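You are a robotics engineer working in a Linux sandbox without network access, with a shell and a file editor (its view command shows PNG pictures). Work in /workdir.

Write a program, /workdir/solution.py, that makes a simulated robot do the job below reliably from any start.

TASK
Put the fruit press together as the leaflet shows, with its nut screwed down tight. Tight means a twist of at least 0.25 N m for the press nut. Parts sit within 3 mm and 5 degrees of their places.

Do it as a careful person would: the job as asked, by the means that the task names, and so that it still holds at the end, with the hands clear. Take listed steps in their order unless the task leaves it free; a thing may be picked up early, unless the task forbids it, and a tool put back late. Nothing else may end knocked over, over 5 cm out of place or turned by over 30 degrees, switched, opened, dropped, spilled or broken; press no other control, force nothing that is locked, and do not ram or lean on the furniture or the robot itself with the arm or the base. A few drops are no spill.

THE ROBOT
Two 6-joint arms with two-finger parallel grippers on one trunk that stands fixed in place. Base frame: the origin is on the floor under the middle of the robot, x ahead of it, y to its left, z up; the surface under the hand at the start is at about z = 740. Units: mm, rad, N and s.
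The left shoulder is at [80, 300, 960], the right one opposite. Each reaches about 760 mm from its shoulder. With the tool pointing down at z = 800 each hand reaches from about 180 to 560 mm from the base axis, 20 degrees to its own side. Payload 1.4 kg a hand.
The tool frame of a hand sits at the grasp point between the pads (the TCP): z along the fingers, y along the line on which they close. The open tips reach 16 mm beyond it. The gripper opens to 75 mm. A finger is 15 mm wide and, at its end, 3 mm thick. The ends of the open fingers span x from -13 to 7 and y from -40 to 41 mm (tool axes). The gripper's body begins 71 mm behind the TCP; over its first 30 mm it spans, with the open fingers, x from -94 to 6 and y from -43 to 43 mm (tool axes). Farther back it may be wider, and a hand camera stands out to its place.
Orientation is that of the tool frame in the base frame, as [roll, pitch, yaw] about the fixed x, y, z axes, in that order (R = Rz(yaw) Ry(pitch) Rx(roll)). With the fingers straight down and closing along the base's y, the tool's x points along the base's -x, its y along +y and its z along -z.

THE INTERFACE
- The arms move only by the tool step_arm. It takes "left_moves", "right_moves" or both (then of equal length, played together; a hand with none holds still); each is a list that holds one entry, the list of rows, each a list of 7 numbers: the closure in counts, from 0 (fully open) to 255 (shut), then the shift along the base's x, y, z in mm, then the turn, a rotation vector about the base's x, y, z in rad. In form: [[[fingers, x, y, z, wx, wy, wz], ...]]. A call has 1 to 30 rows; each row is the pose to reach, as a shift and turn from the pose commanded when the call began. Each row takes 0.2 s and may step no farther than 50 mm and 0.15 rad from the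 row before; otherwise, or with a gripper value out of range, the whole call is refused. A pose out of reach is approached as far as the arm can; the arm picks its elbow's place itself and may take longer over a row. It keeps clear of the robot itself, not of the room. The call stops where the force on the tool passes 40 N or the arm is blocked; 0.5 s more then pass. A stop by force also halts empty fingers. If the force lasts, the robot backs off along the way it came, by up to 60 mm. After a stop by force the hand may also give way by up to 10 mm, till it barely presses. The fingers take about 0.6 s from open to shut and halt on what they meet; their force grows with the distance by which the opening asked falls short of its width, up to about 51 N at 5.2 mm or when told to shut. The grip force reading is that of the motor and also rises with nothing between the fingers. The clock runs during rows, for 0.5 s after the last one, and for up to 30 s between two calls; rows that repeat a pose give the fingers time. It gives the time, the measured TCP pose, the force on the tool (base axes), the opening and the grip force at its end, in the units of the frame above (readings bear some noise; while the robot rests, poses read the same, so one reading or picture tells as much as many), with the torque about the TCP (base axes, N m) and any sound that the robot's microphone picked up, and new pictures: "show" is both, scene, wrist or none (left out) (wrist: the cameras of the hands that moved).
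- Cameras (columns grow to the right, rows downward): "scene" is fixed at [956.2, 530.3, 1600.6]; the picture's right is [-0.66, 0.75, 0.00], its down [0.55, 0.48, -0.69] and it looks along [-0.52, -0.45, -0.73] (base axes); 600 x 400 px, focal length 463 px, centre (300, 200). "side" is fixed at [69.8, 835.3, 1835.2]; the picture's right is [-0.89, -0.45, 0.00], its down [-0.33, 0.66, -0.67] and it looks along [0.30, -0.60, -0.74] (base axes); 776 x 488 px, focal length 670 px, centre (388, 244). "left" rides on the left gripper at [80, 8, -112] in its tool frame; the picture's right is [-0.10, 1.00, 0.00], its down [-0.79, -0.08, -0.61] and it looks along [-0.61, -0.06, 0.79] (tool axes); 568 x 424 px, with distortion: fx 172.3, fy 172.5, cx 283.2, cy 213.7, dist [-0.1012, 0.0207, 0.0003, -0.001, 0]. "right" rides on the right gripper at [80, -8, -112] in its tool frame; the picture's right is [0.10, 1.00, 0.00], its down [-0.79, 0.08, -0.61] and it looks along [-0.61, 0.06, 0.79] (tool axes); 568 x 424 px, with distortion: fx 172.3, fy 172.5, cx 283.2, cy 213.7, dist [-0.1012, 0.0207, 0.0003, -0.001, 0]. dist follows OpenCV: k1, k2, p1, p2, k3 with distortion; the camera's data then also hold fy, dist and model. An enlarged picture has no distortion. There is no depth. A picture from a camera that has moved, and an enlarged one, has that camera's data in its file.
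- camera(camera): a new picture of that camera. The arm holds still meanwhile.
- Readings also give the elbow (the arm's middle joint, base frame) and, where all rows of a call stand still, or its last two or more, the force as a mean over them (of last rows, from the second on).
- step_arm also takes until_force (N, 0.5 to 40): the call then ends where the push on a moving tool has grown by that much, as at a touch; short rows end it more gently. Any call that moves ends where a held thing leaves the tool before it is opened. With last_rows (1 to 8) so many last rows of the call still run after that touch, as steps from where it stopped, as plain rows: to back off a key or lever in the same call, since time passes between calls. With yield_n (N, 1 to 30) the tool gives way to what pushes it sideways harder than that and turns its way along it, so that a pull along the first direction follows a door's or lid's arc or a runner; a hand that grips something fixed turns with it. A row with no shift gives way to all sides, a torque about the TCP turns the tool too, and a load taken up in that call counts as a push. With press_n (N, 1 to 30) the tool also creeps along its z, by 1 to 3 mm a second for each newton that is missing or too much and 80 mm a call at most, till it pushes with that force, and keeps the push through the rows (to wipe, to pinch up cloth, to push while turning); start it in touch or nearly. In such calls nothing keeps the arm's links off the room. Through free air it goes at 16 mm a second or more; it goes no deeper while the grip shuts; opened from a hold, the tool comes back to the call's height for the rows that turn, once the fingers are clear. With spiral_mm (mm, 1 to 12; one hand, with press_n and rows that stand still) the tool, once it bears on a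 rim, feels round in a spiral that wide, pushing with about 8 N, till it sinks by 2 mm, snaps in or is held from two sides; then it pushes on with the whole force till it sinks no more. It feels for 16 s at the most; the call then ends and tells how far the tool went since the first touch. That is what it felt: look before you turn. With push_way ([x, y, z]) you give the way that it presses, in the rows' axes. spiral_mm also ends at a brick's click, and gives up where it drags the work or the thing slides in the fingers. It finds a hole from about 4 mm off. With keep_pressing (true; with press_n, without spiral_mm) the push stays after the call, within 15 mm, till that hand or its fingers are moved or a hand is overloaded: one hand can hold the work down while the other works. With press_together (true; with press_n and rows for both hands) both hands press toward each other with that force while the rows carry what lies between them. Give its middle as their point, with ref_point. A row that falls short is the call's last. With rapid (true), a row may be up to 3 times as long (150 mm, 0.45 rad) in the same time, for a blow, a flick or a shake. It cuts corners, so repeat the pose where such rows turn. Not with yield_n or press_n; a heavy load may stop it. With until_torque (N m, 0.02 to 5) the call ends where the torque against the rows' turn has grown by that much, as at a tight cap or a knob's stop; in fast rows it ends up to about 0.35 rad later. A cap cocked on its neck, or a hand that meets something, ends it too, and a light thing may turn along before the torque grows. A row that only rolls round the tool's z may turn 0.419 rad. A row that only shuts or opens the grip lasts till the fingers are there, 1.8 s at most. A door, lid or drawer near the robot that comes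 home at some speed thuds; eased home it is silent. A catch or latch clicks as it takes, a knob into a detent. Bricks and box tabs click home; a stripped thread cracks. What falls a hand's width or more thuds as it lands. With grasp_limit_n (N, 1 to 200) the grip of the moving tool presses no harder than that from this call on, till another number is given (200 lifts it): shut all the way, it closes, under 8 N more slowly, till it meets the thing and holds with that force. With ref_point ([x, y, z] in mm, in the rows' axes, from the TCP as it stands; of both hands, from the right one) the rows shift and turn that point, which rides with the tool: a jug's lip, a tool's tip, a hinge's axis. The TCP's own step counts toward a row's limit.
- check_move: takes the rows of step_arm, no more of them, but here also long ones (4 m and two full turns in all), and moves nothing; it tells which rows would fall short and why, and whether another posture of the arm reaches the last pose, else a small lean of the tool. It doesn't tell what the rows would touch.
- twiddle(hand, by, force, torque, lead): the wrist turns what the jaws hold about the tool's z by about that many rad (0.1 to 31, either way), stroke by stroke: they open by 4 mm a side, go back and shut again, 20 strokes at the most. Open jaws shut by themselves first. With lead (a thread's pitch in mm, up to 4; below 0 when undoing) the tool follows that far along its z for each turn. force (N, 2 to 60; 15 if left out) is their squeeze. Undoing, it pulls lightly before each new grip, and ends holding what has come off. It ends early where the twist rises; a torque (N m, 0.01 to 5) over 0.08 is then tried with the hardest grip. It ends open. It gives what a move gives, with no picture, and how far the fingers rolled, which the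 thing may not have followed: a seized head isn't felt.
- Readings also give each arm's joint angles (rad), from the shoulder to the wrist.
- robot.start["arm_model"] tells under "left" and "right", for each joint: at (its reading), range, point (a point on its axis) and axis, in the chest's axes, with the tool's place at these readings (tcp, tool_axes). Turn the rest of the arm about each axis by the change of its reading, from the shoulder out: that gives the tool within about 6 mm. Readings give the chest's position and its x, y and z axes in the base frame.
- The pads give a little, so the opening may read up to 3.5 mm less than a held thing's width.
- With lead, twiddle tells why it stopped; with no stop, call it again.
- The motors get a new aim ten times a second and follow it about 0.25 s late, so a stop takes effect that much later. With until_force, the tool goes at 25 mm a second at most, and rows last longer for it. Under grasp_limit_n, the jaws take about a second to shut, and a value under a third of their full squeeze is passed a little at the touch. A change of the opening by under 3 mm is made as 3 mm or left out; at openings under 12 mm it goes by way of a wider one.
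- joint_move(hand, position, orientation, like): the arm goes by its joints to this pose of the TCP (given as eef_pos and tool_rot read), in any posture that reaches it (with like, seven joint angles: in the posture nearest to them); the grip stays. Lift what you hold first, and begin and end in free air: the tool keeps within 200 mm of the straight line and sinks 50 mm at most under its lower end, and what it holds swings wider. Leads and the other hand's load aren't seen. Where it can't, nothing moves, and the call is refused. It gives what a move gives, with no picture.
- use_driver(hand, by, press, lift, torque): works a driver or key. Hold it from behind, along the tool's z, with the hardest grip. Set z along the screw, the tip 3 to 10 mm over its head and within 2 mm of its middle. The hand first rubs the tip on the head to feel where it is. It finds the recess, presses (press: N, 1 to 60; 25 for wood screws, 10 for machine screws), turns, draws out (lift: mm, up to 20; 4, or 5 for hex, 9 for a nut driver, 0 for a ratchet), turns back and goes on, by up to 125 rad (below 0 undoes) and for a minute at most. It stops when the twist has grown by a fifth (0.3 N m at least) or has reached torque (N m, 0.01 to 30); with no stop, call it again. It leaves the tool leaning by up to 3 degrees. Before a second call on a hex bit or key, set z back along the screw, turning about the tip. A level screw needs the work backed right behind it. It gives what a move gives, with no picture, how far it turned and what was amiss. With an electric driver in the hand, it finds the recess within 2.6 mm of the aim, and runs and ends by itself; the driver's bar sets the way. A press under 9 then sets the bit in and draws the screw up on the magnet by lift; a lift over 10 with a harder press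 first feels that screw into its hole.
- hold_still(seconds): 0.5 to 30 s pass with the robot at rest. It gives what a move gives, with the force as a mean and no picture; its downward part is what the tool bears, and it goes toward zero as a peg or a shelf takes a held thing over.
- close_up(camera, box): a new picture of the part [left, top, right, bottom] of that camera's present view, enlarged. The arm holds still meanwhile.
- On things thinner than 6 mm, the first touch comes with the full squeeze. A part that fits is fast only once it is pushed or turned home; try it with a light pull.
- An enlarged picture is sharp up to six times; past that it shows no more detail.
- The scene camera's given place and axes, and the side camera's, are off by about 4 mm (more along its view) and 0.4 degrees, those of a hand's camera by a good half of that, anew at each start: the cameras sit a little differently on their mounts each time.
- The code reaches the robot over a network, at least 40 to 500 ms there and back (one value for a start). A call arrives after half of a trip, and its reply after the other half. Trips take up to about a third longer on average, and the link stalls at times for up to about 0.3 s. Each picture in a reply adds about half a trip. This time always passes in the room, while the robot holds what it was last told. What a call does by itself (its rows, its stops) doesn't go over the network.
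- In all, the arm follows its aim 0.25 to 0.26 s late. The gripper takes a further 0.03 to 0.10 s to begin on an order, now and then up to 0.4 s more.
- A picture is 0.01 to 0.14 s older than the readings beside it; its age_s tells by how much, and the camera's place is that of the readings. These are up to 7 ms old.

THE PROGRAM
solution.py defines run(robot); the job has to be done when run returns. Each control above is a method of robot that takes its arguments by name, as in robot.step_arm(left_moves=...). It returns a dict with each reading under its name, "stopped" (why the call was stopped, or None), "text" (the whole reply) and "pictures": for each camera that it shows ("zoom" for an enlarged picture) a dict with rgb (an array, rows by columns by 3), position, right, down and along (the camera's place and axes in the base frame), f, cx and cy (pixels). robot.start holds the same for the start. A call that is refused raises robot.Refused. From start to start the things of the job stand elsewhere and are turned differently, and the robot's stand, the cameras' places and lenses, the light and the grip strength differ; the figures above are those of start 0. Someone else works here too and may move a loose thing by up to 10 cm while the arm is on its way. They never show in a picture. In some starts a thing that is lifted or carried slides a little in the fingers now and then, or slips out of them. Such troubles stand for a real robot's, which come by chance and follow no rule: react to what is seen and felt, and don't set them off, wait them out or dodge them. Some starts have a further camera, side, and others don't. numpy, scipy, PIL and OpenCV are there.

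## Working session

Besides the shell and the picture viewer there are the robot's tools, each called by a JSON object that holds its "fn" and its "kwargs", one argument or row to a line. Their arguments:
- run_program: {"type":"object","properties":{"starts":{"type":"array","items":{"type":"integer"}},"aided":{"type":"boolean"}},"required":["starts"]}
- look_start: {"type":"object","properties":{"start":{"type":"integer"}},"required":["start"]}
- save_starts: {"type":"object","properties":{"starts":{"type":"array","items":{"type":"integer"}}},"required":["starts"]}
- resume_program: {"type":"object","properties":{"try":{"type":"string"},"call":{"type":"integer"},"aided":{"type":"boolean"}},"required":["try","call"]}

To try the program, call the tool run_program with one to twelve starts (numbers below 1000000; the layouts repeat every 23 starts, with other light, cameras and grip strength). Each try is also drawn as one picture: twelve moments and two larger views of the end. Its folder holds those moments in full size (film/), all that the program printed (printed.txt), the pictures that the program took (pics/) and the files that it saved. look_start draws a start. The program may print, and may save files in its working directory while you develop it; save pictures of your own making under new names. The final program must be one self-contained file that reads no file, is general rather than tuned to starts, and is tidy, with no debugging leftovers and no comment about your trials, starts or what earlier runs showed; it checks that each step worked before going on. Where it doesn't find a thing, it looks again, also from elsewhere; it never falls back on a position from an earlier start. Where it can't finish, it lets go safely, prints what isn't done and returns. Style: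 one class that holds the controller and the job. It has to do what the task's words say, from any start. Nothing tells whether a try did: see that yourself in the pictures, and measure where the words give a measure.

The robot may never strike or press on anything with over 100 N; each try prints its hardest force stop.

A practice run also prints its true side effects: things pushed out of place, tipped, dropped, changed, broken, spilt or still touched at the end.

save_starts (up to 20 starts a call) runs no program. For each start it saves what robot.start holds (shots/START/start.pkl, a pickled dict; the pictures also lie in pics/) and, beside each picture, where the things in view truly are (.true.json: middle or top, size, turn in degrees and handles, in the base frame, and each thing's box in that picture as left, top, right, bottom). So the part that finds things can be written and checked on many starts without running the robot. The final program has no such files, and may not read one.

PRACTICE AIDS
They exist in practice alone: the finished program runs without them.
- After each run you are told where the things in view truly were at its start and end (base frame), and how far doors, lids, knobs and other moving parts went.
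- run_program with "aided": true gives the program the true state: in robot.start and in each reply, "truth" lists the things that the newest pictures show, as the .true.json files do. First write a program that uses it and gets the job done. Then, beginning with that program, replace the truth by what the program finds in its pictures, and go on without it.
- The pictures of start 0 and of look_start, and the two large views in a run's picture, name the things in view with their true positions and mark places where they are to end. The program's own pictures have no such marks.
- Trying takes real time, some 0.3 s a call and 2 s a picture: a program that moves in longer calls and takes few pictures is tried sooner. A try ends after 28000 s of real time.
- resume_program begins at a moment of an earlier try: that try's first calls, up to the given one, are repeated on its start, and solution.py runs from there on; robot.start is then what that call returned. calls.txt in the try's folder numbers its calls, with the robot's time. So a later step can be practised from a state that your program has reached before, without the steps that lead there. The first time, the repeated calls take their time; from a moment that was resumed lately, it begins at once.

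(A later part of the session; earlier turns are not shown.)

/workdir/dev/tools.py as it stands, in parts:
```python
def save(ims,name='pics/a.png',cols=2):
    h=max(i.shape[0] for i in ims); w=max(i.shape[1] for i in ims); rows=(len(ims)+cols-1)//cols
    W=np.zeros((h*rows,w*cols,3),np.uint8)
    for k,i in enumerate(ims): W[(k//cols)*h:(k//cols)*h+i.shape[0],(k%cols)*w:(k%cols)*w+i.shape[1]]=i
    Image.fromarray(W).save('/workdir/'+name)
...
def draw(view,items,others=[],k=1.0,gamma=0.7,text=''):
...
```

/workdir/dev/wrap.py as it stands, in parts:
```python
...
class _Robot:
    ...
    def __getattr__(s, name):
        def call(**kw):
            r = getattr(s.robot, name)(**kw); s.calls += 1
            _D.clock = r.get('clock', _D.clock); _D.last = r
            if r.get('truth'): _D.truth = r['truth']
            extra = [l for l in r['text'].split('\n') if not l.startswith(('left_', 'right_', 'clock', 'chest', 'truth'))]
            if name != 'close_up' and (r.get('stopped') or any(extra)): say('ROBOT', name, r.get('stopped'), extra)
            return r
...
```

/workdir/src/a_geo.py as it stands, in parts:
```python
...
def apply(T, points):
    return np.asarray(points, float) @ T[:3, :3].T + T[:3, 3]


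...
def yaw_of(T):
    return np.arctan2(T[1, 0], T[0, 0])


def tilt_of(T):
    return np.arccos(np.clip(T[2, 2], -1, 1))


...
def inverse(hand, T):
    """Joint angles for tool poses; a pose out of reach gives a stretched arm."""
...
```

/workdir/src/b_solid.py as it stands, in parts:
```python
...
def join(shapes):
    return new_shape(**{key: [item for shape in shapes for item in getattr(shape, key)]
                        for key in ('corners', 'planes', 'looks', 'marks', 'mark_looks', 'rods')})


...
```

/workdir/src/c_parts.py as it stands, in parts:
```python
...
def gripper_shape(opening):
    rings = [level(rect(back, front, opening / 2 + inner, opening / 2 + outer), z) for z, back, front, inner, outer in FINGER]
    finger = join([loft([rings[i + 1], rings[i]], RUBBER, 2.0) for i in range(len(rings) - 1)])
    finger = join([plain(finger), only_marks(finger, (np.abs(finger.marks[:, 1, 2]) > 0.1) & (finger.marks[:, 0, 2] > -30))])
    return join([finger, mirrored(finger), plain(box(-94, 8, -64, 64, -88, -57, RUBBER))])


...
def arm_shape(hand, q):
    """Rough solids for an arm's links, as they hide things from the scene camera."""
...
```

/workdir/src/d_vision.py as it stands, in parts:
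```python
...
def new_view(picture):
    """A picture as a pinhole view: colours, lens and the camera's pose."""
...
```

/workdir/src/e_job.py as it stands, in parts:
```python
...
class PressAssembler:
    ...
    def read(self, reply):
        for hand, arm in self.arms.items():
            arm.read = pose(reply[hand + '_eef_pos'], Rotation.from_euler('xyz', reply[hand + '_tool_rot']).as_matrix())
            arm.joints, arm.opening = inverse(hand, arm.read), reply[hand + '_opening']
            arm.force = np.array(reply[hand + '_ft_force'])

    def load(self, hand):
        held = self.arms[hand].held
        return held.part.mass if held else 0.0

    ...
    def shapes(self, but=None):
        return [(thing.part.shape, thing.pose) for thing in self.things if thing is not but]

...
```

{"fn": "run_program", "kwargs": {
  "starts": [0,1,2,4,5,6,7,8,10,11,13,14],
  "aided": true
}}

```text
start 0: the program ran to its end; ended at 166 s after 42 calls; force stops 0; side effects: none; picture: runs/008_start0/film.png
truly, at the start (base frame, mm): oak stave middle [504.0, 329.0, 798.0], turned -90.0 degrees; oak stave middle [504.0, 287.0, 798.0], turned -90.0 degrees; oak stave middle [504.0, 245.0, 798.0], turned -90.0 degrees; oak stave middle [504.0, 203.0, 798.0], turned -90.0 degrees; oak stave middle [504.0, 161.0, 798.0], turned -90.0 degrees; oak stave middle [530.0, -174.0, 798.0], turned -96.0 degrees; oak stave middle [526.0, -216.0, 798.0], turned -96.0 degrees; oak stave middle [522.0, -257.0, 798.0], turned -96.0 degrees; oak stave middle [518.0, -299.0, 798.0], turned -96.0 degrees; oak stave middle [513.0, -341.0, 798.0], turned -96.0 degrees; steel hoop middle [645.0, 303.0, 751.0], turned -83.0 degrees; half plate middle [390.0, -110.0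, 761.0], turned -117.0 degrees; press block middle [621.0, -247.0, 773.0], turned -86.0 degrees; half plate middle [375.0, -368.0, 761.0], turned -88.0 degrees; press block middle [625.0, -346.0, 773.0], turned -74.0 degrees; thrust collar middle [372.0, 59.0, 748.0], turned -102.0 degrees
truly, at the end (base frame, mm): oak stave middle [504.0, 329.0, 798.0], turned -90.0 degrees; oak stave middle [504.0, 287.0, 798.0], turned -90.0 degrees; oak stave middle [504.0, 245.0, 798.0], turned -90.0 degrees; oak stave middle [504.0, 203.0, 798.0], turned -90.0 degrees; oak stave middle [504.0, 161.0, 798.0], turned -90.0 degrees; oak stave middle [530.0, -174.0, 798.0], turned -96.0 degrees; oak stave middle [526.0, -216.0, 798.0], turned -96.0 degrees; oak stave middle [522.0, -257.0, 798.0], turned -96.0 degrees; oak stave middle [518.0, -299.0, 798.0], turned -96.0 degrees; oak stave middle [513.0, -341.0, 798.0], turned -96.0 degrees; steel hoop middle [645.0, 303.0, 751.0], turned -83.0 degrees; half plate middle [390.0, -110.0, 761.0], turned -117.0 degrees; press block middle [621.0, -247.0, 773.0], turned -86.0 degrees; half plate middle [375.0, -368.0, 761.0], turned -88.0 degrees; press block middle [625.0, -346.0, 773.0], turned -74.0 degrees; thrust collar middle [372.0, 59.0, 748.0], turned -102.0 degrees

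start 1: the program ran to its end; ended at 143 s after 42 calls; force stops 0; side effects: none; picture: runs/008_start1/film.png
truly, at the start (base frame, mm): oak stave middle [521.0, 320.0, 798.0], turned -92.0 degrees; oak stave middle [520.0, 278.0, 798.0], turned -92.0 degrees; oak stave middle [518.0, 236.0, 798.0], turned -92.0 degrees; oak stave middle [517.0, 194.0, 798.0], turned -92.0 degrees; oak stave middle [516.0, 152.0, 798.0], turned -92.0 degrees; oak stave middle [487.0, -238.0, 798.0], turned -91.0 degrees; oak stave middle [486.0, -280.0, 798.0], turned -91.0 degrees; oak stave middle [486.0, -322.0, 798.0], turned -91.0 degrees; oak stave middle [485.0, -364.0, 798.0], turned -91.0 degrees; oak stave middle [485.0, -406.0, 798.0], turned -91.0 degrees; steel hoop middle [684.0, 297.0, 751.0], turned -81.0 degrees; half plate middle [409.0, -163.0, 761.0], turned -87.0 degrees; press block middle [603.0, -233.0, 773.0], turned -96.0 degrees; half plate middle [387.0, -385.0, 761.0], turned -110.0 degrees; press block middle [614.0, -321.0, 773.0], turned -75.0 degrees; thrust collar middle [436.0, 129.0, 748.0], turned -105.0 degrees
truly, at the end (base frame, mm): oak stave middle [521.0, 320.0, 798.0], turned -92.0 degrees; oak stave middle [520.0, 278.0, 798.0], turned -92.0 degrees; oak stave middle [518.0, 236.0, 798.0], turned -92.0 degrees; oak stave middle [517.0, 194.0, 798.0], turned -92.0 degrees; oak stave middle [516.0, 152.0, 798.0], turned -92.0 degrees; oak stave middle [487.0, -238.0, 798.0], turned -91.0 degrees; oak stave middle [486.0, -280.0, 798.0], turned -91.0 degrees; oak stave middle [486.0, -322.0, 798.0], turned -91.0 degrees; oak stave middle [485.0, -364.0, 798.0], turned -91.0 degrees; oak stave middle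 [485.0, -406.0, 798.0], turned -91.0 degrees; steel hoop middle [684.0, 297.0, 751.0], turned -81.0 degrees; half plate middle [409.0, -163.0, 761.0], turned -87.0 degrees; press block middle [603.0, -233.0, 773.0], turned -96.0 degrees; half plate middle [387.0, -385.0, 761.0], turned -110.0 degrees; press block middle [614.0, -321.0, 773.0], turned -75.0 degrees; thrust collar middle [436.0, 129.0, 748.0], turned -105.0 degrees
~~~~~^^
  File "solution.py", line 1252, in outer
    try: r = inner(self, *a, **kw)
             ~~~~~^^^^^^^^^^^^^^^^
  File "solution.py", line 1144, in survey
    raise RuntimeError('not to be found: ' + ', '.join(part.name for part, count in wanted if count))
RuntimeError: not to be found: nut

start 2: the program ran to its end; ended at 129 s after 36 calls; force stops 0; side effects: none; picture: runs/008_start2/film.png
truly, at the start (base frame, mm): oak stave middle [538.0, 317.0, 798.0], turned -93.0 degrees; oak stave middle [536.0, 275.0, 798.0], turned -93.0 degrees; oak stave middle [534.0, 233.0, 798.0], turned -93.0 degrees; oak stave middle [531.0, 191.0, 798.0], turned -93.0 degrees; oak stave middle [529.0, 149.0, 798.0], turned -93.0 degrees; oak stave middle [548.0, -187.0, 798.0], turned -89.0 degrees; oak stave middle [549.0, -229.0, 798.0], turned -89.0 degrees; oak stave middle [550.0, -271.0, 798.0], turned -89.0 degrees; oak stave middle [550.0, -313.0, 798.0], turned -89.0 degrees; oak stave middle [551.0, -355.0, 798.0], turned -89.0 degrees; steel hoop middle [675.0, 291.0, 751.0], turned -92.0 degrees; half plate middle [451.0, -121.0, 761.0], turned -63.0 degrees; press block middle [749.0, -194.0, 773.0], turned -101.0 degrees; half plate middle [458.0, -288.0, 761.0], turned -108.0 degrees; press block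 middle [652.0, -320.0, 773.0], turned -112.0 degrees; thrust collar middle [457.0, 53.0, 748.0], turned -85.0 degrees
truly, at the end (base frame, mm): oak stave middle [538.0, 317.0, 798.0], turned -93.0 degrees; oak stave middle [536.0, 275.0, 798.0], turned -93.0 degrees; oak stave middle [534.0, 233.0, 798.0], turned -93.0 degrees; oak stave middle [531.0, 191.0, 798.0], turned -93.0 degrees; oak stave middle [529.0, 149.0, 798.0], turned -93.0 degrees; oak stave middle [548.0, -187.0, 798.0], turned -89.0 degrees; oak stave middle [549.0, -229.0, 798.0], turned -89.0 degrees; oak stave middle [550.0, -271.0, 798.0], turned -89.0 degrees; oak stave middle [550.0, -313.0, 798.0], turned -89.0 degrees; oak stave middle [551.0, -355.0, 798.0], turned -89.0 degrees; steel hoop middle [675.0, 291.0, 751.0], turned -92.0 degrees; half plate middle [451.0, -121.0, 761.0], turned -63.0 degrees; press block middle [749.0, -194.0, 773.0], turned -101.0 degrees; half plate middle [458.0, -288.0, 761.0], turned -108.0 degrees; press block middle [652.0, -320.0, 773.0], turned -112.0 degrees; thrust collar middle [457.0, 53.0, 748.0], turned -85.0 degrees

start 4: the program ran to its end; ended at 156 s after 42 calls; force stops 0; side effects: none; picture: runs/008_start4/film.png
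truly, at the start (base frame, mm): oak stave middle [515.0, 318.0, 798.0], turned -88.0 degrees; oak stave middle [516.0, 276.0, 798.0], turned -88.0 degrees; oak stave middle [517.0, 234.0, 798.0], turned -88.0 degrees; oak stave middle [518.0, 192.0, 798.0], turned -88.0 degrees; oak stave middle [520.0, 150.0, 798.0], turned -88.0 degrees; oak stave middle [509.0, -279.0, 798.0], turned -88.0 degrees; oak stave middle [511.0, -321.0, 798.0], turned -88.0 degrees; oak stave middle [513.0, -363.0, 798.0], turned -88.0 degrees; oak stave middle [514.0, -405.0, 798.0], turned -88.0 degrees; oak stave middle [516.0, -447.0, 798.0], turned -88.0 degrees; steel hoop middle [650.0, 260.0, 751.0], turned -90.0 degrees; half plate middle [395.0, -168.0, 761.0], turned -65.0 degrees; press block middle [644.0, -232.0, 773.0], turned -65.0 degrees; half plate middle [412.0, -400.0, 761.0], turned -80.0 degrees; press block middle [622.0, -306.0, 773.0], turned -82.0 degrees; thrust collar middle [418.0, 121.0, 748.0], turned -100.0 degrees
truly, at the end (base frame, mm): oak stave middle [515.0, 318.0, 798.0], turned -88.0 degrees; oak stave middle [516.0, 276.0, 798.0], turned -88.0 degrees; oak stave middle [517.0, 234.0, 798.0], turned -88.0 degrees; oak stave middle [518.0, 192.0, 798.0], turned -88.0 degrees; oak stave middle [520.0, 150.0, 798.0], turned -88.0 degrees; oak stave middle [509.0, -279.0, 798.0], turned -88.0 degrees; oak stave middle [511.0, -321.0, 798.0], turned -88.0 degrees; oak stave middle [513.0, -363.0, 798.0], turned -88.0 degrees; oak stave middle [514.0, -405.0, 798.0], turned -88.0 degrees; oak stave middle [516.0, -447.0, 798.0], turned -88.0 degrees; steel hoop middle [650.0, 260.0, 751.0], turned -90.0 degrees; half plate middle [395.0, -168.0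, 761.0], turned -65.0 degrees; press block middle [644.0, -232.0, 773.0], turned -65.0 degrees; half plate middle [412.0, -400.0, 761.0], turned -80.0 degrees; press block middle [622.0, -306.0, 773.0], turned -82.0 degrees; thrust collar middle [418.0, 121.0, 748.0], turned -100.0 degrees
~~~~~^^
  File "solution.py", line 1252, in outer
    try: r = inner(self, *a, **kw)
             ~~~~~^^^^^^^^^^^^^^^^
  File "solution.py", line 1144, in survey
    raise RuntimeError('not to be found: ' + ', '.join(part.name for part, count in wanted if count))
RuntimeError: not to be found: nut

start 5: the program ran to its end; ended at 110 s after 35 calls; force stops 0; side effects: none; picture: runs/008_start5/film.png
truly, at the start (base frame, mm): oak stave middle [206.0, 604.0, 798.0], turned -49.0 degrees; oak stave middle [234.0, 573.0, 798.0], turned -49.0 degrees; oak stave middle [262.0, 541.0, 798.0], turned -49.0 degrees; oak stave middle [289.0, 510.0, 798.0], turned -49.0 degrees; oak stave middle [317.0, 478.0, 798.0], turned -49.0 degrees; oak stave middle [541.0, 256.0, 798.0], turned -42.0 degrees; oak stave middle [573.0, 228.0, 798.0], turned -42.0 degrees; oak stave middle [604.0, 200.0, 798.0], turned -42.0 degrees; oak stave middle [635.0, 172.0, 798.0], turned -42.0 degrees; oak stave middle [666.0, 144.0, 798.0], turned -42.0 degrees; steel hoop middle [379.0, 684.0, 751.0], turned -74.0 degrees; half plate middle [444.0, 190.0, 761.0], turned -15.0 degrees; press block middle [580.0, 386.0, 773.0], turned -41.0 degrees; half plate middle [639.0, 39.0, 761.0], turned -41.0 degrees; press block middle [703.0, 260.0, 773.0], turned -74.0 degrees; thrust collar middle [292.0, 318.0, 748.0], turned -73.0 degrees
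truly, at the end (base frame, mm): oak stave middle [206.0, 604.0, 798.0], turned -49.0 degrees; oak stave middle [234.0, 573.0, 798.0], turned -49.0 degrees; oak stave middle [262.0, 541.0, 798.0], turned -49.0 degrees; oak stave middle [289.0, 510.0, 798.0], turned -49.0 degrees; oak stave middle [317.0, 478.0, 798.0], turned -49.0 degrees; oak stave middle [541.0, 256.0, 798.0], turned -42.0 degrees; oak stave middle [573.0, 228.0, 798.0], turned -42.0 degrees; oak stave middle [604.0, 200.0, 798.0], turned -42.0 degrees; oak stave middle [635.0, 172.0, 798.0], turned -42.0 degrees; oak stave middle [666.0, 144.0, 798.0], turned -42.0 degrees; steel hoop middle [379.0, 684.0, 751.0], turned -74.0 degrees; half plate middle [444.0, 190.0, 761.0], turned -15.0 degrees; press block middle [580.0, 386.0, 773.0], turned -41.0 degrees; half plate middle [639.0, 39.0, 761.0], turned -41.0 degrees; press block middle [703.0, 260.0, 773.0], turned -74.0 degrees; thrust collar middle [292.0, 318.0, 748.0], turned -73.0 degrees

start 6: the program ran to its end; ended at 152 s after 42 calls; force stops 0; side effects: none; picture: runs/008_start6/film.png
truly, at the start (base frame, mm): oak stave middle [530.0, 333.0, 798.0], turned -80.0 degrees; oak stave middle [537.0, 292.0, 798.0], turned -80.0 degrees; oak stave middle [545.0, 250.0, 798.0], turned -80.0 degrees; oak stave middle [552.0, 209.0, 798.0], turned -80.0 degrees; oak stave middle [560.0, 168.0, 798.0], turned -80.0 degrees; oak stave middle [532.0, -274.0, 798.0], turned -88.0 degrees; oak stave middle [533.0, -316.0, 798.0], turned -88.0 degrees; oak stave middle [534.0, -358.0, 798.0], turned -88.0 degrees; oak stave middle [536.0, -400.0, 798.0], turned -88.0 degrees; oak stave middle [537.0, -442.0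, 798.0], turned -88.0 degrees; steel hoop middle [759.0, 242.0, 751.0], turned -102.0 degrees; half plate middle [433.0, -249.0, 761.0], turned -98.0 degrees; press block middle [694.0, -257.0, 773.0], turned -84.0 degrees; half plate middle [428.0, -384.0, 761.0], turned -86.0 degrees; press block middle [696.0, -350.0, 773.0], turned -85.0 degrees; thrust collar middle [443.0, 75.0, 748.0], turned -101.0 degrees
truly, at the end (base frame, mm): oak stave middle [530.0, 333.0, 798.0], turned -80.0 degrees; oak stave middle [537.0, 292.0, 798.0], turned -80.0 degrees; oak stave middle [545.0, 250.0, 798.0], turned -80.0 degrees; oak stave middle [552.0, 209.0, 798.0], turned -80.0 degrees; oak stave middle [560.0, 168.0, 798.0], turned -80.0 degrees; oak stave middle [532.0, -274.0, 798.0], turned -88.0 degrees; oak stave middle [533.0, -316.0, 798.0], turned -88.0 degrees; oak stave middle [534.0, -358.0, 798.0], turned -88.0 degrees; oak stave middle [536.0, -400.0, 798.0], turned -88.0 degrees; oak stave middle [537.0, -442.0, 798.0], turned -88.0 degrees; steel hoop middle [759.0, 242.0, 751.0], turned -102.0 degrees; half plate middle [433.0, -249.0, 761.0], turned -98.0 degrees; press block middle [694.0, -257.0, 773.0], turned -84.0 degrees; half plate middle [428.0, -384.0, 761.0], turned -86.0 degrees; press block middle [696.0, -350.0, 773.0], turned -85.0 degrees; thrust collar middle [443.0, 75.0, 748.0], turned -101.0 degrees
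~~~~~^^
  File "solution.py", line 1252, in outer
    try: r = inner(self, *a, **kw)
             ~~~~~^^^^^^^^^^^^^^^^
  File "solution.py", line 1144, in survey
    raise RuntimeError('not to be found: ' + ', '.join(part.name for part, count in wanted if count))
RuntimeError: not to be found: nut

start 7: the program ran to its end; ended at 129 s after 36 calls; force stops 0; side effects: none; picture: runs/008_start7/film.png
truly, at the start (base frame, mm): oak stave middle [547.0, 347.0, 798.0], turned -94.0 degrees; oak stave middle [544.0, 305.0, 798.0], turned -94.0 degrees; oak stave middle [541.0, 263.0, 798.0], turned -94.0 degrees; oak stave middle [538.0, 222.0, 798.0], turned -94.0 degrees; oak stave middle [535.0, 180.0, 798.0], turned -94.0 degrees; oak stave middle [547.0, -230.0, 798.0], turned -89.0 degrees; oak stave middle [548.0, -272.0, 798.0], turned -89.0 degrees; oak stave middle [549.0, -314.0, 798.0], turned -89.0 degrees; oak stave middle [550.0, -356.0, 798.0], turned -89.0 degrees; oak stave middle [551.0, -398.0, 798.0], turned -89.0 degrees; steel hoop middle [751.0, 243.0, 751.0], turned -87.0 degrees; half plate middle [435.0, -227.0, 761.0], turned -108.0 degrees; press block middle [683.0, -183.0, 773.0], turned -66.0 degrees; half plate middle [432.0, -374.0, 761.0], turned -93.0 degrees; press block middle [685.0, -280.0, 773.0], turned -72.0 degrees; thrust collar middle [420.0, 58.0, 748.0], turned -80.0 degrees
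truly, at the end (base frame, mm): oak stave middle [547.0, 347.0, 798.0], turned -94.0 degrees; oak stave middle [544.0, 305.0, 798.0], turned -94.0 degrees; oak stave middle [541.0, 263.0, 798.0], turned -94.0 degrees; oak stave middle [538.0, 222.0, 798.0], turned -94.0 degrees; oak stave middle [535.0, 180.0, 798.0], turned -94.0 degrees; oak stave middle [547.0, -230.0, 798.0], turned -89.0 degrees; oak stave middle [548.0, -272.0, 798.0], turned -89.0 degrees; oak stave middle [549.0, -314.0, 798.0], turned -89.0 degrees; oak stave middle [550.0, -356.0, 798.0], turned -89.0 degrees; oak stave middle [551.0, -398.0, 798.0], turned -89.0 degrees; steel hoop middle [751.0, 243.0, 751.0], turned -87.0 degrees; half plate middle [435.0, -227.0, 761.0], turned -108.0 degrees; press block middle [683.0, -183.0, 773.0], turned -66.0 degrees; half plate middle [432.0, -374.0, 761.0], turned -93.0 degrees; press block middle [685.0, -280.0, 773.0], turned -72.0 degrees; thrust collar middle [420.0, 58.0, 748.0], turned -80.0 degrees

start 8: the program ran to its end; ended at 151 s after 42 calls; force stops 0; side effects: none; picture: runs/008_start8/film.png
truly, at the start (base frame, mm): oak stave middle [520.0, 177.0, 798.0], turned -99.0 degrees; oak stave middle [514.0, 135.0, 798.0], turned -99.0 degrees; oak stave middle [508.0, 94.0, 798.0], turned -99.0 degrees; oak stave middle [502.0, 52.0, 798.0], turned -99.0 degrees; oak stave middle [495.0, 10.0, 798.0], turned -99.0 degrees; oak stave middle [505.0, -290.0, 798.0], turned -83.0 degrees; oak stave middle [510.0, -332.0, 798.0], turned -83.0 degrees; oak stave middle [516.0, -373.0, 798.0], turned -83.0 degrees; oak stave middle [521.0, -415.0, 798.0], turned -83.0 degrees; oak stave middle [527.0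, -456.0, 798.0], turned -83.0 degrees; steel hoop middle [741.0, 164.0, 751.0], turned -110.0 degrees; half plate middle [411.0, -334.0, 761.0], turned -84.0 degrees; press block middle [632.0, -319.0, 773.0], turned -117.0 degrees; half plate middle [421.0, -480.0, 761.0], turned -83.0 degrees; press block middle [663.0, -404.0, 773.0], turned -101.0 degrees; thrust collar middle [379.0, -97.0, 748.0], turned -98.0 degrees
truly, at the end (base frame, mm): oak stave middle [520.0, 177.0, 798.0], turned -99.0 degrees; oak stave middle [514.0, 135.0, 798.0], turned -99.0 degrees; oak stave middle [508.0, 94.0, 798.0], turned -99.0 degrees; oak stave middle [502.0, 52.0, 798.0], turned -99.0 degrees; oak stave middle [495.0, 10.0, 798.0], turned -99.0 degrees; oak stave middle [505.0, -290.0, 798.0], turned -83.0 degrees; oak stave middle [510.0, -332.0, 798.0], turned -83.0 degrees; oak stave middle [516.0, -373.0, 798.0], turned -83.0 degrees; oak stave middle [521.0, -415.0, 798.0], turned -83.0 degrees; oak stave middle [527.0, -456.0, 798.0], turned -83.0 degrees; steel hoop middle [741.0, 164.0, 751.0], turned -110.0 degrees; half plate middle [411.0, -334.0, 761.0], turned -84.0 degrees; press block middle [632.0, -319.0, 773.0], turned -117.0 degrees; half plate middle [421.0, -480.0, 761.0], turned -83.0 degrees; press block middle [663.0, -404.0, 773.0], turned -101.0 degrees; thrust collar middle [379.0, -97.0, 748.0], turned -98.0 degrees
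~~~~~^^
  File "solution.py", line 1252, in outer
    try: r = inner(self, *a, **kw)
             ~~~~~^^^^^^^^^^^^^^^^
  File "solution.py", line 1144, in survey
    raise RuntimeError('not to be found: ' + ', '.join(part.name for part, count in wanted if count))
RuntimeError: not to be found: nut

start 10: the program ran to its end; ended at 156 s after 42 calls; force stops 0; side effects: none; picture: runs/008_start10/film.png
truly, at the start (base frame, mm): oak stave middle [522.0, 270.0, 798.0], turned -98.0 degrees; oak stave middle [516.0, 228.0, 798.0], turned -98.0 degrees; oak stave middle [510.0, 187.0, 798.0], turned -98.0 degrees; oak stave middle [505.0, 145.0, 798.0], turned -98.0 degrees; oak stave middle [499.0, 103.0, 798.0], turned -98.0 degrees; oak stave middle [498.0, -239.0, 798.0], turned -93.0 degrees; oak stave middle [496.0, -281.0, 798.0], turned -93.0 degrees; oak stave middle [494.0, -323.0, 798.0], turned -93.0 degrees; oak stave middle [492.0, -365.0, 798.0], turned -93.0 degrees; oak stave middle [490.0, -407.0, 798.0], turned -93.0 degrees; steel hoop middle [699.0, 240.0, 751.0], turned -82.0 degrees; half plate middle [372.0, -242.0, 761.0], turned -86.0 degrees; press block middle [653.0, -217.0, 773.0], turned -111.0 degrees; half plate middle [400.0, -408.0, 761.0], turned -70.0 degrees; press block middle [599.0, -349.0, 773.0], turned -107.0 degrees; thrust collar middle [400.0, 35.0, 748.0], turned -87.0 degrees
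truly, at the end (base frame, mm): oak stave middle [522.0, 270.0, 798.0], turned -98.0 degrees; oak stave middle [516.0, 228.0, 798.0], turned -98.0 degrees; oak stave middle [510.0, 187.0, 798.0], turned -98.0 degrees; oak stave middle [505.0, 145.0, 798.0], turned -98.0 degrees; oak stave middle [499.0, 103.0, 798.0], turned -98.0 degrees; oak stave middle [498.0, -239.0, 798.0], turned -93.0 degrees; oak stave middle [496.0, -281.0, 798.0], turned -93.0 degrees; oak stave middle [494.0, -323.0, 798.0], turned -93.0 degrees; oak stave middle [492.0, -365.0, 798.0], turned -93.0 degrees; oak stave middle [490.0, -407.0, 798.0], turned -93.0 degrees; steel hoop middle [699.0, 240.0, 751.0], turned -82.0 degrees; half plate middle [372.0, -242.0, 761.0], turned -86.0 degrees; press block middle [653.0, -217.0, 773.0], turned -111.0 degrees; half plate middle [400.0, -408.0, 761.0], turned -70.0 degrees; press block middle [599.0, -349.0, 773.0], turned -107.0 degrees; thrust collar middle [400.0, 35.0, 748.0], turned -87.0 degrees
~~~~~^^
  File "solution.py", line 1252, in outer
    try: r = inner(self, *a, **kw)
             ~~~~~^^^^^^^^^^^^^^^^
  File "solution.py", line 1144, in survey
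    raise RuntimeError('not to be found: ' + ', '.join(part.name for part, count in wanted if count))
RuntimeError: not to be found: nut

start 11: the program ran to its end; ended at 129 s after 39 calls; force stops 0; side effects: none; picture: runs/008_start11/film.png
truly, at the start (base frame, mm): oak stave middle [174.0, 610.0, 798.0], turned -39.0 degrees; oak stave middle [207.0, 584.0, 798.0], turned -39.0 degrees; oak stave middle [240.0, 558.0, 798.0], turned -39.0 degrees; oak stave middle [273.0, 531.0, 798.0], turned -39.0 degrees; oak stave middle [305.0, 505.0, 798.0], turned -39.0 degrees; oak stave middle [578.0, 187.0, 798.0], turned -42.0 degrees; oak stave middle [609.0, 158.0, 798.0], turned -42.0 degrees; oak stave middle [640.0, 130.0, 798.0], turned -42.0 degrees; oak stave middle [671.0, 102.0, 798.0], turned -42.0 degrees; oak stave middle [702.0, 74.0, 798.0], turned -42.0 degrees; steel hoop middle [335.0, 726.0, 751.0], turned -13.0 degrees; half plate middle [447.0, 206.0, 761.0], turned -25.0 degrees; press block middle [579.0, 311.0, 773.0], turned -15.0 degrees; half plate middle [536.0, 68.0, 761.0], turned -55.0 degrees; press block middle [730.0, 236.0, 773.0], turned -12.0 degrees; thrust collar middle [271.0, 380.0, 748.0], turned -61.0 degrees
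truly, at the end (base frame, mm): oak stave middle [174.0, 610.0, 798.0], turned -39.0 degrees; oak stave middle [207.0, 584.0, 798.0], turned -39.0 degrees; oak stave middle [240.0, 558.0, 798.0], turned -39.0 degrees; oak stave middle [273.0, 531.0, 798.0], turned -39.0 degrees; oak stave middle [305.0, 505.0, 798.0], turned -39.0 degrees; oak stave middle [578.0, 187.0, 798.0], turned -42.0 degrees; oak stave middle [609.0, 158.0, 798.0], turned -42.0 degrees; oak stave middle [640.0, 130.0, 798.0], turned -42.0 degrees; oak stave middle [671.0, 102.0, 798.0], turned -42.0 degrees; oak stave middle [702.0, 74.0, 798.0], turned -42.0 degrees; steel hoop middle [335.0, 726.0, 751.0], turned -13.0 degrees; half plate middle [447.0, 206.0, 761.0], turned -25.0 degrees; press block middle [579.0, 311.0, 773.0], turned -15.0 degrees; half plate middle [536.0, 68.0, 761.0], turned -55.0 degrees; press block middle [730.0, 236.0, 773.0], turned -12.0 degrees; thrust collar middle [271.0, 380.0, 748.0], turned -61.0 degrees
File "solution.py", line 1252, in outer
    try: r = inner(self, *a, **kw)
             ~~~~~^^^^^^^^^^^^^^^^
  File "solution.py", line 1144, in survey
    raise RuntimeError('not to be found: ' + ', '.join(part.name for part, count in wanted if count))
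RuntimeError: not to be found: strainer, nut

start 13: the program ran to its end; ended at 121 s after 36 calls; force stops 0; side effects: none; picture: runs/008_start13/film.png
truly, at the start (base frame, mm): oak stave middle [522.0, 278.0, 798.0], turned -93.0 degrees; oak stave middle [520.0, 236.0, 798.0], turned -93.0 degrees; oak stave middle [517.0, 194.0, 798.0], turned -93.0 degrees; oak stave middle [515.0, 152.0, 798.0], turned -93.0 degrees; oak stave middle [512.0, 110.0, 798.0], turned -93.0 degrees; oak stave middle [502.0, -236.0, 798.0], turned -93.0 degrees; oak stave middle [500.0, -278.0, 798.0], turned -93.0 degrees; oak stave middle [497.0, -320.0, 798.0], turned -93.0 degrees; oak stave middle [495.0, -361.0, 798.0], turned -93.0 degrees; oak stave middle [493.0, -403.0, 798.0], turned -93.0 degrees; steel hoop middle [738.0, 265.0, 751.0], turned -64.0 degrees; half plate middle [395.0, -190.0, 761.0], turned -69.0 degrees; press block middle [627.0, -209.0, 773.0], turned -127.0 degrees; half plate middle [403.0, -336.0, 761.0], turned -74.0 degrees; press block middle [607.0, -283.0, 773.0], turned -91.0 degrees; thrust collar middle [373.0, 1.0, 748.0], turned -83.0 degrees
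truly, at the end (base frame, mm): oak stave middle [522.0, 278.0, 798.0], turned -93.0 degrees; oak stave middle [520.0, 236.0, 798.0], turned -93.0 degrees; oak stave middle [517.0, 194.0, 798.0], turned -93.0 degrees; oak stave middle [515.0, 152.0, 798.0], turned -93.0 degrees; oak stave middle [512.0, 110.0, 798.0], turned -93.0 degrees; oak stave middle [502.0, -236.0, 798.0], turned -93.0 degrees; oak stave middle [500.0, -278.0, 798.0], turned -93.0 degrees; oak stave middle [497.0, -320.0, 798.0], turned -93.0 degrees; oak stave middle [495.0, -361.0, 798.0], turned -93.0 degrees; oak stave middle [493.0, -403.0, 798.0], turned -93.0 degrees; steel hoop middle [738.0, 265.0, 751.0], turned -64.0 degrees; half plate middle [395.0, -190.0, 761.0], turned -69.0 degrees; press block middle [627.0, -209.0, 773.0], turned -127.0 degrees; half plate middle [403.0, -336.0, 761.0], turned -74.0 degrees; press block middle [607.0, -283.0, 773.0], turned -91.0 degrees; thrust collar middle [373.0, 1.0, 748.0], turned -83.0 degrees

start 14: the program ran to its end; ended at 123 s after 36 calls; force stops 0; side effects: none; picture: runs/008_start14/film.png
truly, at the start (base frame, mm): oak stave middle [530.0, 324.0, 798.0], turned -89.0 degrees; oak stave middle [530.0, 282.0, 798.0], turned -89.0 degrees; oak stave middle [531.0, 240.0, 798.0], turned -89.0 degrees; oak stave middle [532.0, 198.0, 798.0], turned -89.0 degrees; oak stave middle [533.0, 156.0, 798.0], turned -89.0 degrees; oak stave middle [548.0, -156.0, 798.0], turned -85.0 degrees; oak stave middle [551.0, -197.0, 798.0], turned -85.0 degrees; oak stave middle [554.0, -239.0, 798.0], turned -85.0 degrees; oak stave middle [558.0, -281.0, 798.0], turned -85.0 degrees; oak stave middle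 [561.0, -323.0, 798.0], turned -85.0 degrees; steel hoop middle [731.0, 331.0, 751.0], turned -82.0 degrees; half plate middle [443.0, -80.0, 761.0], turned -94.0 degrees; press block middle [671.0, -199.0, 773.0], turned -101.0 degrees; half plate middle [443.0, -290.0, 761.0], turned -84.0 degrees; press block middle [674.0, -251.0, 773.0], turned -91.0 degrees; thrust collar middle [427.0, 177.0, 748.0], turned -84.0 degrees
truly, at the end (base frame, mm): oak stave middle [530.0, 324.0, 798.0], turned -89.0 degrees; oak stave middle [530.0, 282.0, 798.0], turned -89.0 degrees; oak stave middle [531.0, 240.0, 798.0], turned -89.0 degrees; oak stave middle [532.0, 198.0, 798.0], turned -89.0 degrees; oak stave middle [533.0, 156.0, 798.0], turned -89.0 degrees; oak stave middle [548.0, -156.0, 798.0], turned -85.0 degrees; oak stave middle [551.0, -197.0, 798.0], turned -85.0 degrees; oak stave middle [554.0, -239.0, 798.0], turned -85.0 degrees; oak stave middle [558.0, -281.0, 798.0], turned -85.0 degrees; oak stave middle [561.0, -323.0, 798.0], turned -85.0 degrees; steel hoop middle [731.0, 331.0, 751.0], turned -82.0 degrees; half plate middle [443.0, -80.0, 761.0], turned -94.0 degrees; press block middle [671.0, -199.0, 773.0], turned -101.0 degrees; half plate middle [443.0, -290.0, 761.0], turned -84.0 degrees; press block middle [674.0, -251.0, 773.0], turned -91.0 degrees; thrust collar middle [427.0, 177.0, 748.0], turned -84.0 degrees
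```

```bash
cd /workdir; cut -c1-170 runs/008_start1/log.txt | head -70; grep -h END runs/008_*/log.txt
```

```text
   2.3     3  ROBOT step_arm None ["left joints allow a turn about the tool's z of: [2.094, -2.094]"]
   2.3     3  . call 2 l 4 miss [-0.45 -0.01  0.52] F [-2.7  0.2 -2.3] open 75.0
   2.3     3  park left
   6.0     9   ROBOT step_arm None ["left joints allow a turn about the tool's z of: [2.094, -2.094]"]
   6.0     9   . call 3 l 14 miss [-0.45 -0.91 -0.3 ] F [ 0.8 -0.1 -0.8] open 75.0
   8.3    12  ROBOT step_arm None ["right joints allow a turn about the tool's z of: [2.094, -2.094]"]
   8.3    12  . call 5 r 4 miss [ 0.61 -1.04  3.65] F [ 2.2 -0.8  0.7] open 75.0
   8.3    12  park right
  12.0    15   ROBOT step_arm None ["right joints allow a turn about the tool's z of: [2.094, -2.094]"]
  12.0    15   . call 6 r 14 miss [-0.72  0.09  1.31] F [ 1.5  0.  -0.2] open 75.0
  12.0    15  find_base
  12.0    17   find (v1) base <(7314, 3)>
  12.0    27    -> ([523.9 -42.4 740.0 y0.2 t0.0])
  12.0    36  calibrate left
  12.0    36   travel left [450.9 1.8 997.7 y143.5 t148.5]
  27.8    47    ROBOT step_arm None ["left joints allow a turn about the tool's z of: [2.094, -2.094]"]
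  27.8    47    . call 9 l 23 miss [-1.33  0.76 -2.56] F [-0.3  1.2  0.3] open 39.9
  27.8    50   fit BASE (v3) sup 0.75 n 1357 [-14.9 14.4 -16.6 | 2.6 3.1 2.1] [509.8 -28.9 723.4 y2.3 t4.0] 
  27.8    50   travel left [443.7 -59.5 967.3 y-176.5 t142.8]
  31.1    54    ROBOT step_arm None ["left joints allow a turn about the tool's z of: [2.967, -1.222]"]
  31.1    54    . call 11 l 10 miss [ 1.18  0.34 -1.52] F [-1.2  2.6 -1. ] open 39.9
  31.1    56   fit BASE (v4) sup 0.72 n 1332 [-0.7 -4.5 1.4 | -0.3 -0.1 -0.2] [526.3 -51.3 741.4 y-0.2 t0.3] 
  31.1    56   travel left [506.2 18.3 953.3 y103.4 t142.8]
  35.4    60    ROBOT step_arm None ["left joints allow a turn about the tool's z of: [1.222, -2.793]"]
  35.4    60    . call 13 l 15 miss [ 0.42 -0.4  -0.07] F [ 1.2 -1.4 -0.2] open 39.9
  35.4    63   fit BASE (v5) sup 0.76 n 1274 [-1.3 -0.6 -1.1 | 0.1 -0.0 -0.1] [528.3 -48.1 738.9 y-0.2 t0.1] 
  35.4    63  learn_fingers left
  35.4    67   fit shape (v6) sup 0.72 n 125 [-0.6 -0.1 1.1 | -0.0 0.1 0.2] [506.9 18.5 955.2 y103.9 t142.7] 
  35.4    67  calibrate right
  35.4    67   travel right [467.3 -71.0 1006.2 y-151.6 t154.2]
  35.4    67    park left
  41.8    74     ROBOT step_arm None ["left joints allow a turn about the tool's z of: [2.269, -2.094]"]
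  41.8    74     . call 16 l 24 miss [-0.51  0.85  2.14] F [2.  1.2 0.4] open 39.9
  47.0    80    ROBOT step_arm None ["right joints allow a turn about the tool's z of: [2.094, -2.094]"]
  47.0    80    . call 17 r 22 miss [-1.41  0.09 -5.94] F [-3.3 -2.4 -1.4] open 39.9
  47.0    84   fit BASE (v7) sup 0.70 n 1404 [-10.1 -4.5 -6.8 | -0.3 0.6 0.8] [519.2 -51.3 733.2 y0.7 t0.6] 
  47.0    84   travel right [502.3 -90.4 981.4 y-111.6 t154.2]
  50.5    89    ROBOT step_arm None ["right joints allow a turn about the tool's z of: [2.967, -1.222]"]
  50.5    89    . call 19 r 9 miss [ 0.88 -0.94 -2.07] F [-1.2 -0.1  0.1] open 39.9
  50.5    91   fit BASE (v8) sup 0.73 n 1347 [-1.9 1.2 -0.9 | 0.0 0.1 0.0] [526.0 -46.6 739.1 y-0.1 t0.1] 
  50.5    92   travel right [460.4 -26.0 954.1 y168.2 t142.8]
  54.8    97    ROBOT step_arm None ["right joints allow a turn about the tool's z of: [1.222, -2.967]"]
  54.8    97    . call 21 r 15 miss [0.12 1.44 0.23] F [ 1.3  0.4 -0.1] open 39.9
  54.8   100   fit BASE (v9) sup 0.72 n 1297 [-0.3 1.1 1.3 | 0.1 0.0 0.1] [526.8 -47.1 741.3 y0.0 t0.1] 
  54.8   100  learn_fingers right
  54.8   101   fit shape (v10) sup 0.74 n 125 [0.1 0.0 0.1 | -0.0 -0.0 0.0] [460.6 -25.5 953.1 y168.2 t142.8] 
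  54.8   102  survey
  54.8   104   travel right [470.9 -259.8 1022.2 y-175.5 t159.9]
  59.3   108    ROBOT step_arm None ["right joints allow a turn about the tool's z of: [2.094, -2.094]"]
  59.3   108    . call 26 r 12 miss [0.48 0.3  0.64] F [-0.8  0.7 -2. ] open 75.0
  59.3   110   travel left [473.4 176.6 1019.8 y164.4 t159.9]
  59.3   110    park right
  63.8   115     ROBOT step_arm None ["right joints allow a turn about the tool's z of: [2.269, -2.094]"]
  63.8   115     . call 28 r 17 miss [-0.5   0.05  2.14] F [ 1.2 -0.5  1.3] open 75.0
  68.7   121    ROBOT step_arm None ["left joints allow a turn about the tool's z of: [2.094, -2.094]"]
  68.7   121    . call 29 l 20 miss [-2.44 -0.01 -4.07] F [-4.4  2.5 -1.8] open 75.0
  68.7   123   find (v11 v12 v13 v14) stave <(13920, 3)> 2
  68.7   170    -> ([523.3 239.0 740.0 y88.2 t0.0] [492.3 -322.1 740.0 y89.3 t0.0])
  68.7   170   find (v11 v12 v13 v14) block <(13920, 3)> 2
  68.7   188    -> ([618.9 -321.0 740.0 y106.6 t0.0] [610.5 -232.5 740.0 y83.0 t0.0])
  68.7   188   find (v11 v12 v13 v14) half plate <(13920, 3)> 2
  68.7   232    -> ([384.1 -165.2 740.0 y3.2 t0.0] [365.1 -374.2 740.0 y-19.6 t0.0])
  68.7   232   find (v11 v12 v13 v14) strainer <(13920, 3)> 1
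  68.7   245    -> ([414.4 210.1 740.0 y6.2 t0.0])
  68.7   245   find (v11 v12 v13 v14) nut <(13920, 3)> 1
  68.7   272    -> ()
  68.7   272   find (v11 v12 v13 v14) collar <(13920, 3)> 1
  68.7   283    -> ([440.3 127.7 740.0 y0.3 t0.0])
  68.7   283   find (v11 v12 v13 v14) hoop <(13920, 3)> 1
  68.7   300    -> ([692.1 299.9 740.0 y3.5 t0.0])
 165.4   472  END cpu 80
 143.0   425  END cpu 72
 155.7   439  END cpu 73
 128.7   408  END cpu 73
 120.6   409  END cpu 67
 122.4   410  END cpu 74
 128.4   405  END cpu 65
 155.7   442  END cpu 74
 109.8   417  END cpu 73
 151.7   419  END cpu 66
 128.9   389  END cpu 60
 151.1   429  END cpu 71
```

```bash
cd /workdir && sed -i "s/if not l.startswith(('left_', 'right_', 'clock', 'chest', 'truth'))/if not l.startswith(('left_', 'right_', 'clock', 'chest', 'truth', 'left joints', 'right joints'))/" dev/wrap.py && cat > dev/off.py <<'E'
import os
os.environ['OMP_NUM_THREADS']=os.environ['OPENBLAS_NUM_THREADS']='1'
import pickle, time, sys, json, glob
from PIL import Image
for _f in sorted(glob.glob('/workdir/src/*.py'))+['/workdir/dev/tools.py']: exec(compile(open(_f).read(),_f,'exec'))
cv2.setNumThreads(1)
np.set_printoptions(precision=2,suppress=True,linewidth=190,legacy='1.25')
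def records(run):
    with open(f'/workdir/runs/{run}/rec.pkl','rb') as f:
        while True:
            try: yield pickle.load(f)
            except Exception: return
def views_of(run,want=None):
    V={}
    for r in records(run):
        if r[0]=='view' and (want is None or r[1] in want):
            _,n,name,pic,cam,arms=r; pic['rgb']=cv2.imdecode(pic['rgb'],1); v=new_view(pic); v.name=name; v.camera=cam; v.number=n; v.arms=arms; v.raw=pic['rgb']
            for h,(o,T) in arms.items():
                v.screens.append((gripper_shape(round(o)),T))
                if h!=name: v.screens.append((arm_shape(h,inverse(h,T)),np.eye(4)))
            V[n]=v
    return V
def job_of(run,state='end',cls=None):
    st=pickle.load(open(f'/workdir/runs/{run}/states/{state}.pkl','rb'))
    class R: start=pickle.load(open('/workdir/shots/0/start.pkl','rb'))
    job=(cls or PressAssembler)(R)
    job.errors, job.cov, job.mounts = st['errors'], st['cov'], st['mounts']
    job.things=[SimpleNamespace(part=globals()[n],pose=T,placed=p) for n,T,p in st['things']]; job.base=job.things[0]
    job.bench=np.vstack([apply(t.pose,t.part.skin) for t in job.things])
    return job
def P(T): return '[%.1f %.1f %.1f y%.1f t%.1f]' % (*T[:3, 3], np.degrees(yaw_of(T)), np.degrees(tilt_of(T)))
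def X(x): return '[%.1f %.1f %.1f | %.1f %.1f %.1f]' % (*x[:3], *np.degrees(x[3:]))
E
cat > dev/v3.py <<'E'
exec(open('/workdir/dev/off.py').read())
ims=[]
for s in (1,11,8):
    run=f'008_start{s}'; V=views_of(run); J=job_of(run)
    for n in (11,12,13,14): ims.append(draw(V[n],J.shapes(),text=f'{s} {n}',k=.7))
save(ims,'pics/c3_survey.png',4)
E
python dev/v3.py
```

```text
Traceback (most recent call last):
  File "/workdir/dev/v3.py", line 1, in <module>
    exec(open('/workdir/dev/off.py').read())
    ~~~~^^^^^^^^^^^^^^^^^^^^^^^^^^^^^^^^^^^^
  File "<string>", line 5, in <module>
  File "/workdir/src/f_job.py", line 2
    def prepare(self):
IndentationError: unexpected indent
```

View /workdir/pics/c3_survey.png

```text
The path /workdir/pics/c3_survey.png does not exist. Please provide a valid path.
```

```bash
cd /workdir && python - <<'E'
p='/workdir/dev/off.py'; s=open(p).read()
s=s.replace("for _f in sorted(glob.glob('/workdir/src/*.py'))+['/workdir/dev/tools.py']: exec(compile(open(_f).read(),_f,'exec'))",
"open('/tmp/all.py','w').write(''.join(open(f).read() for f in sorted(glob.glob('/workdir/src/*.py'))))\nfor _f in ('/tmp/all.py','/workdir/dev/tools.py'): exec(compile(open(_f).read(),_f,'exec'))")
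open(p,'w').write(s)
E
python dev/v3.py
```

```text
(no output)
```

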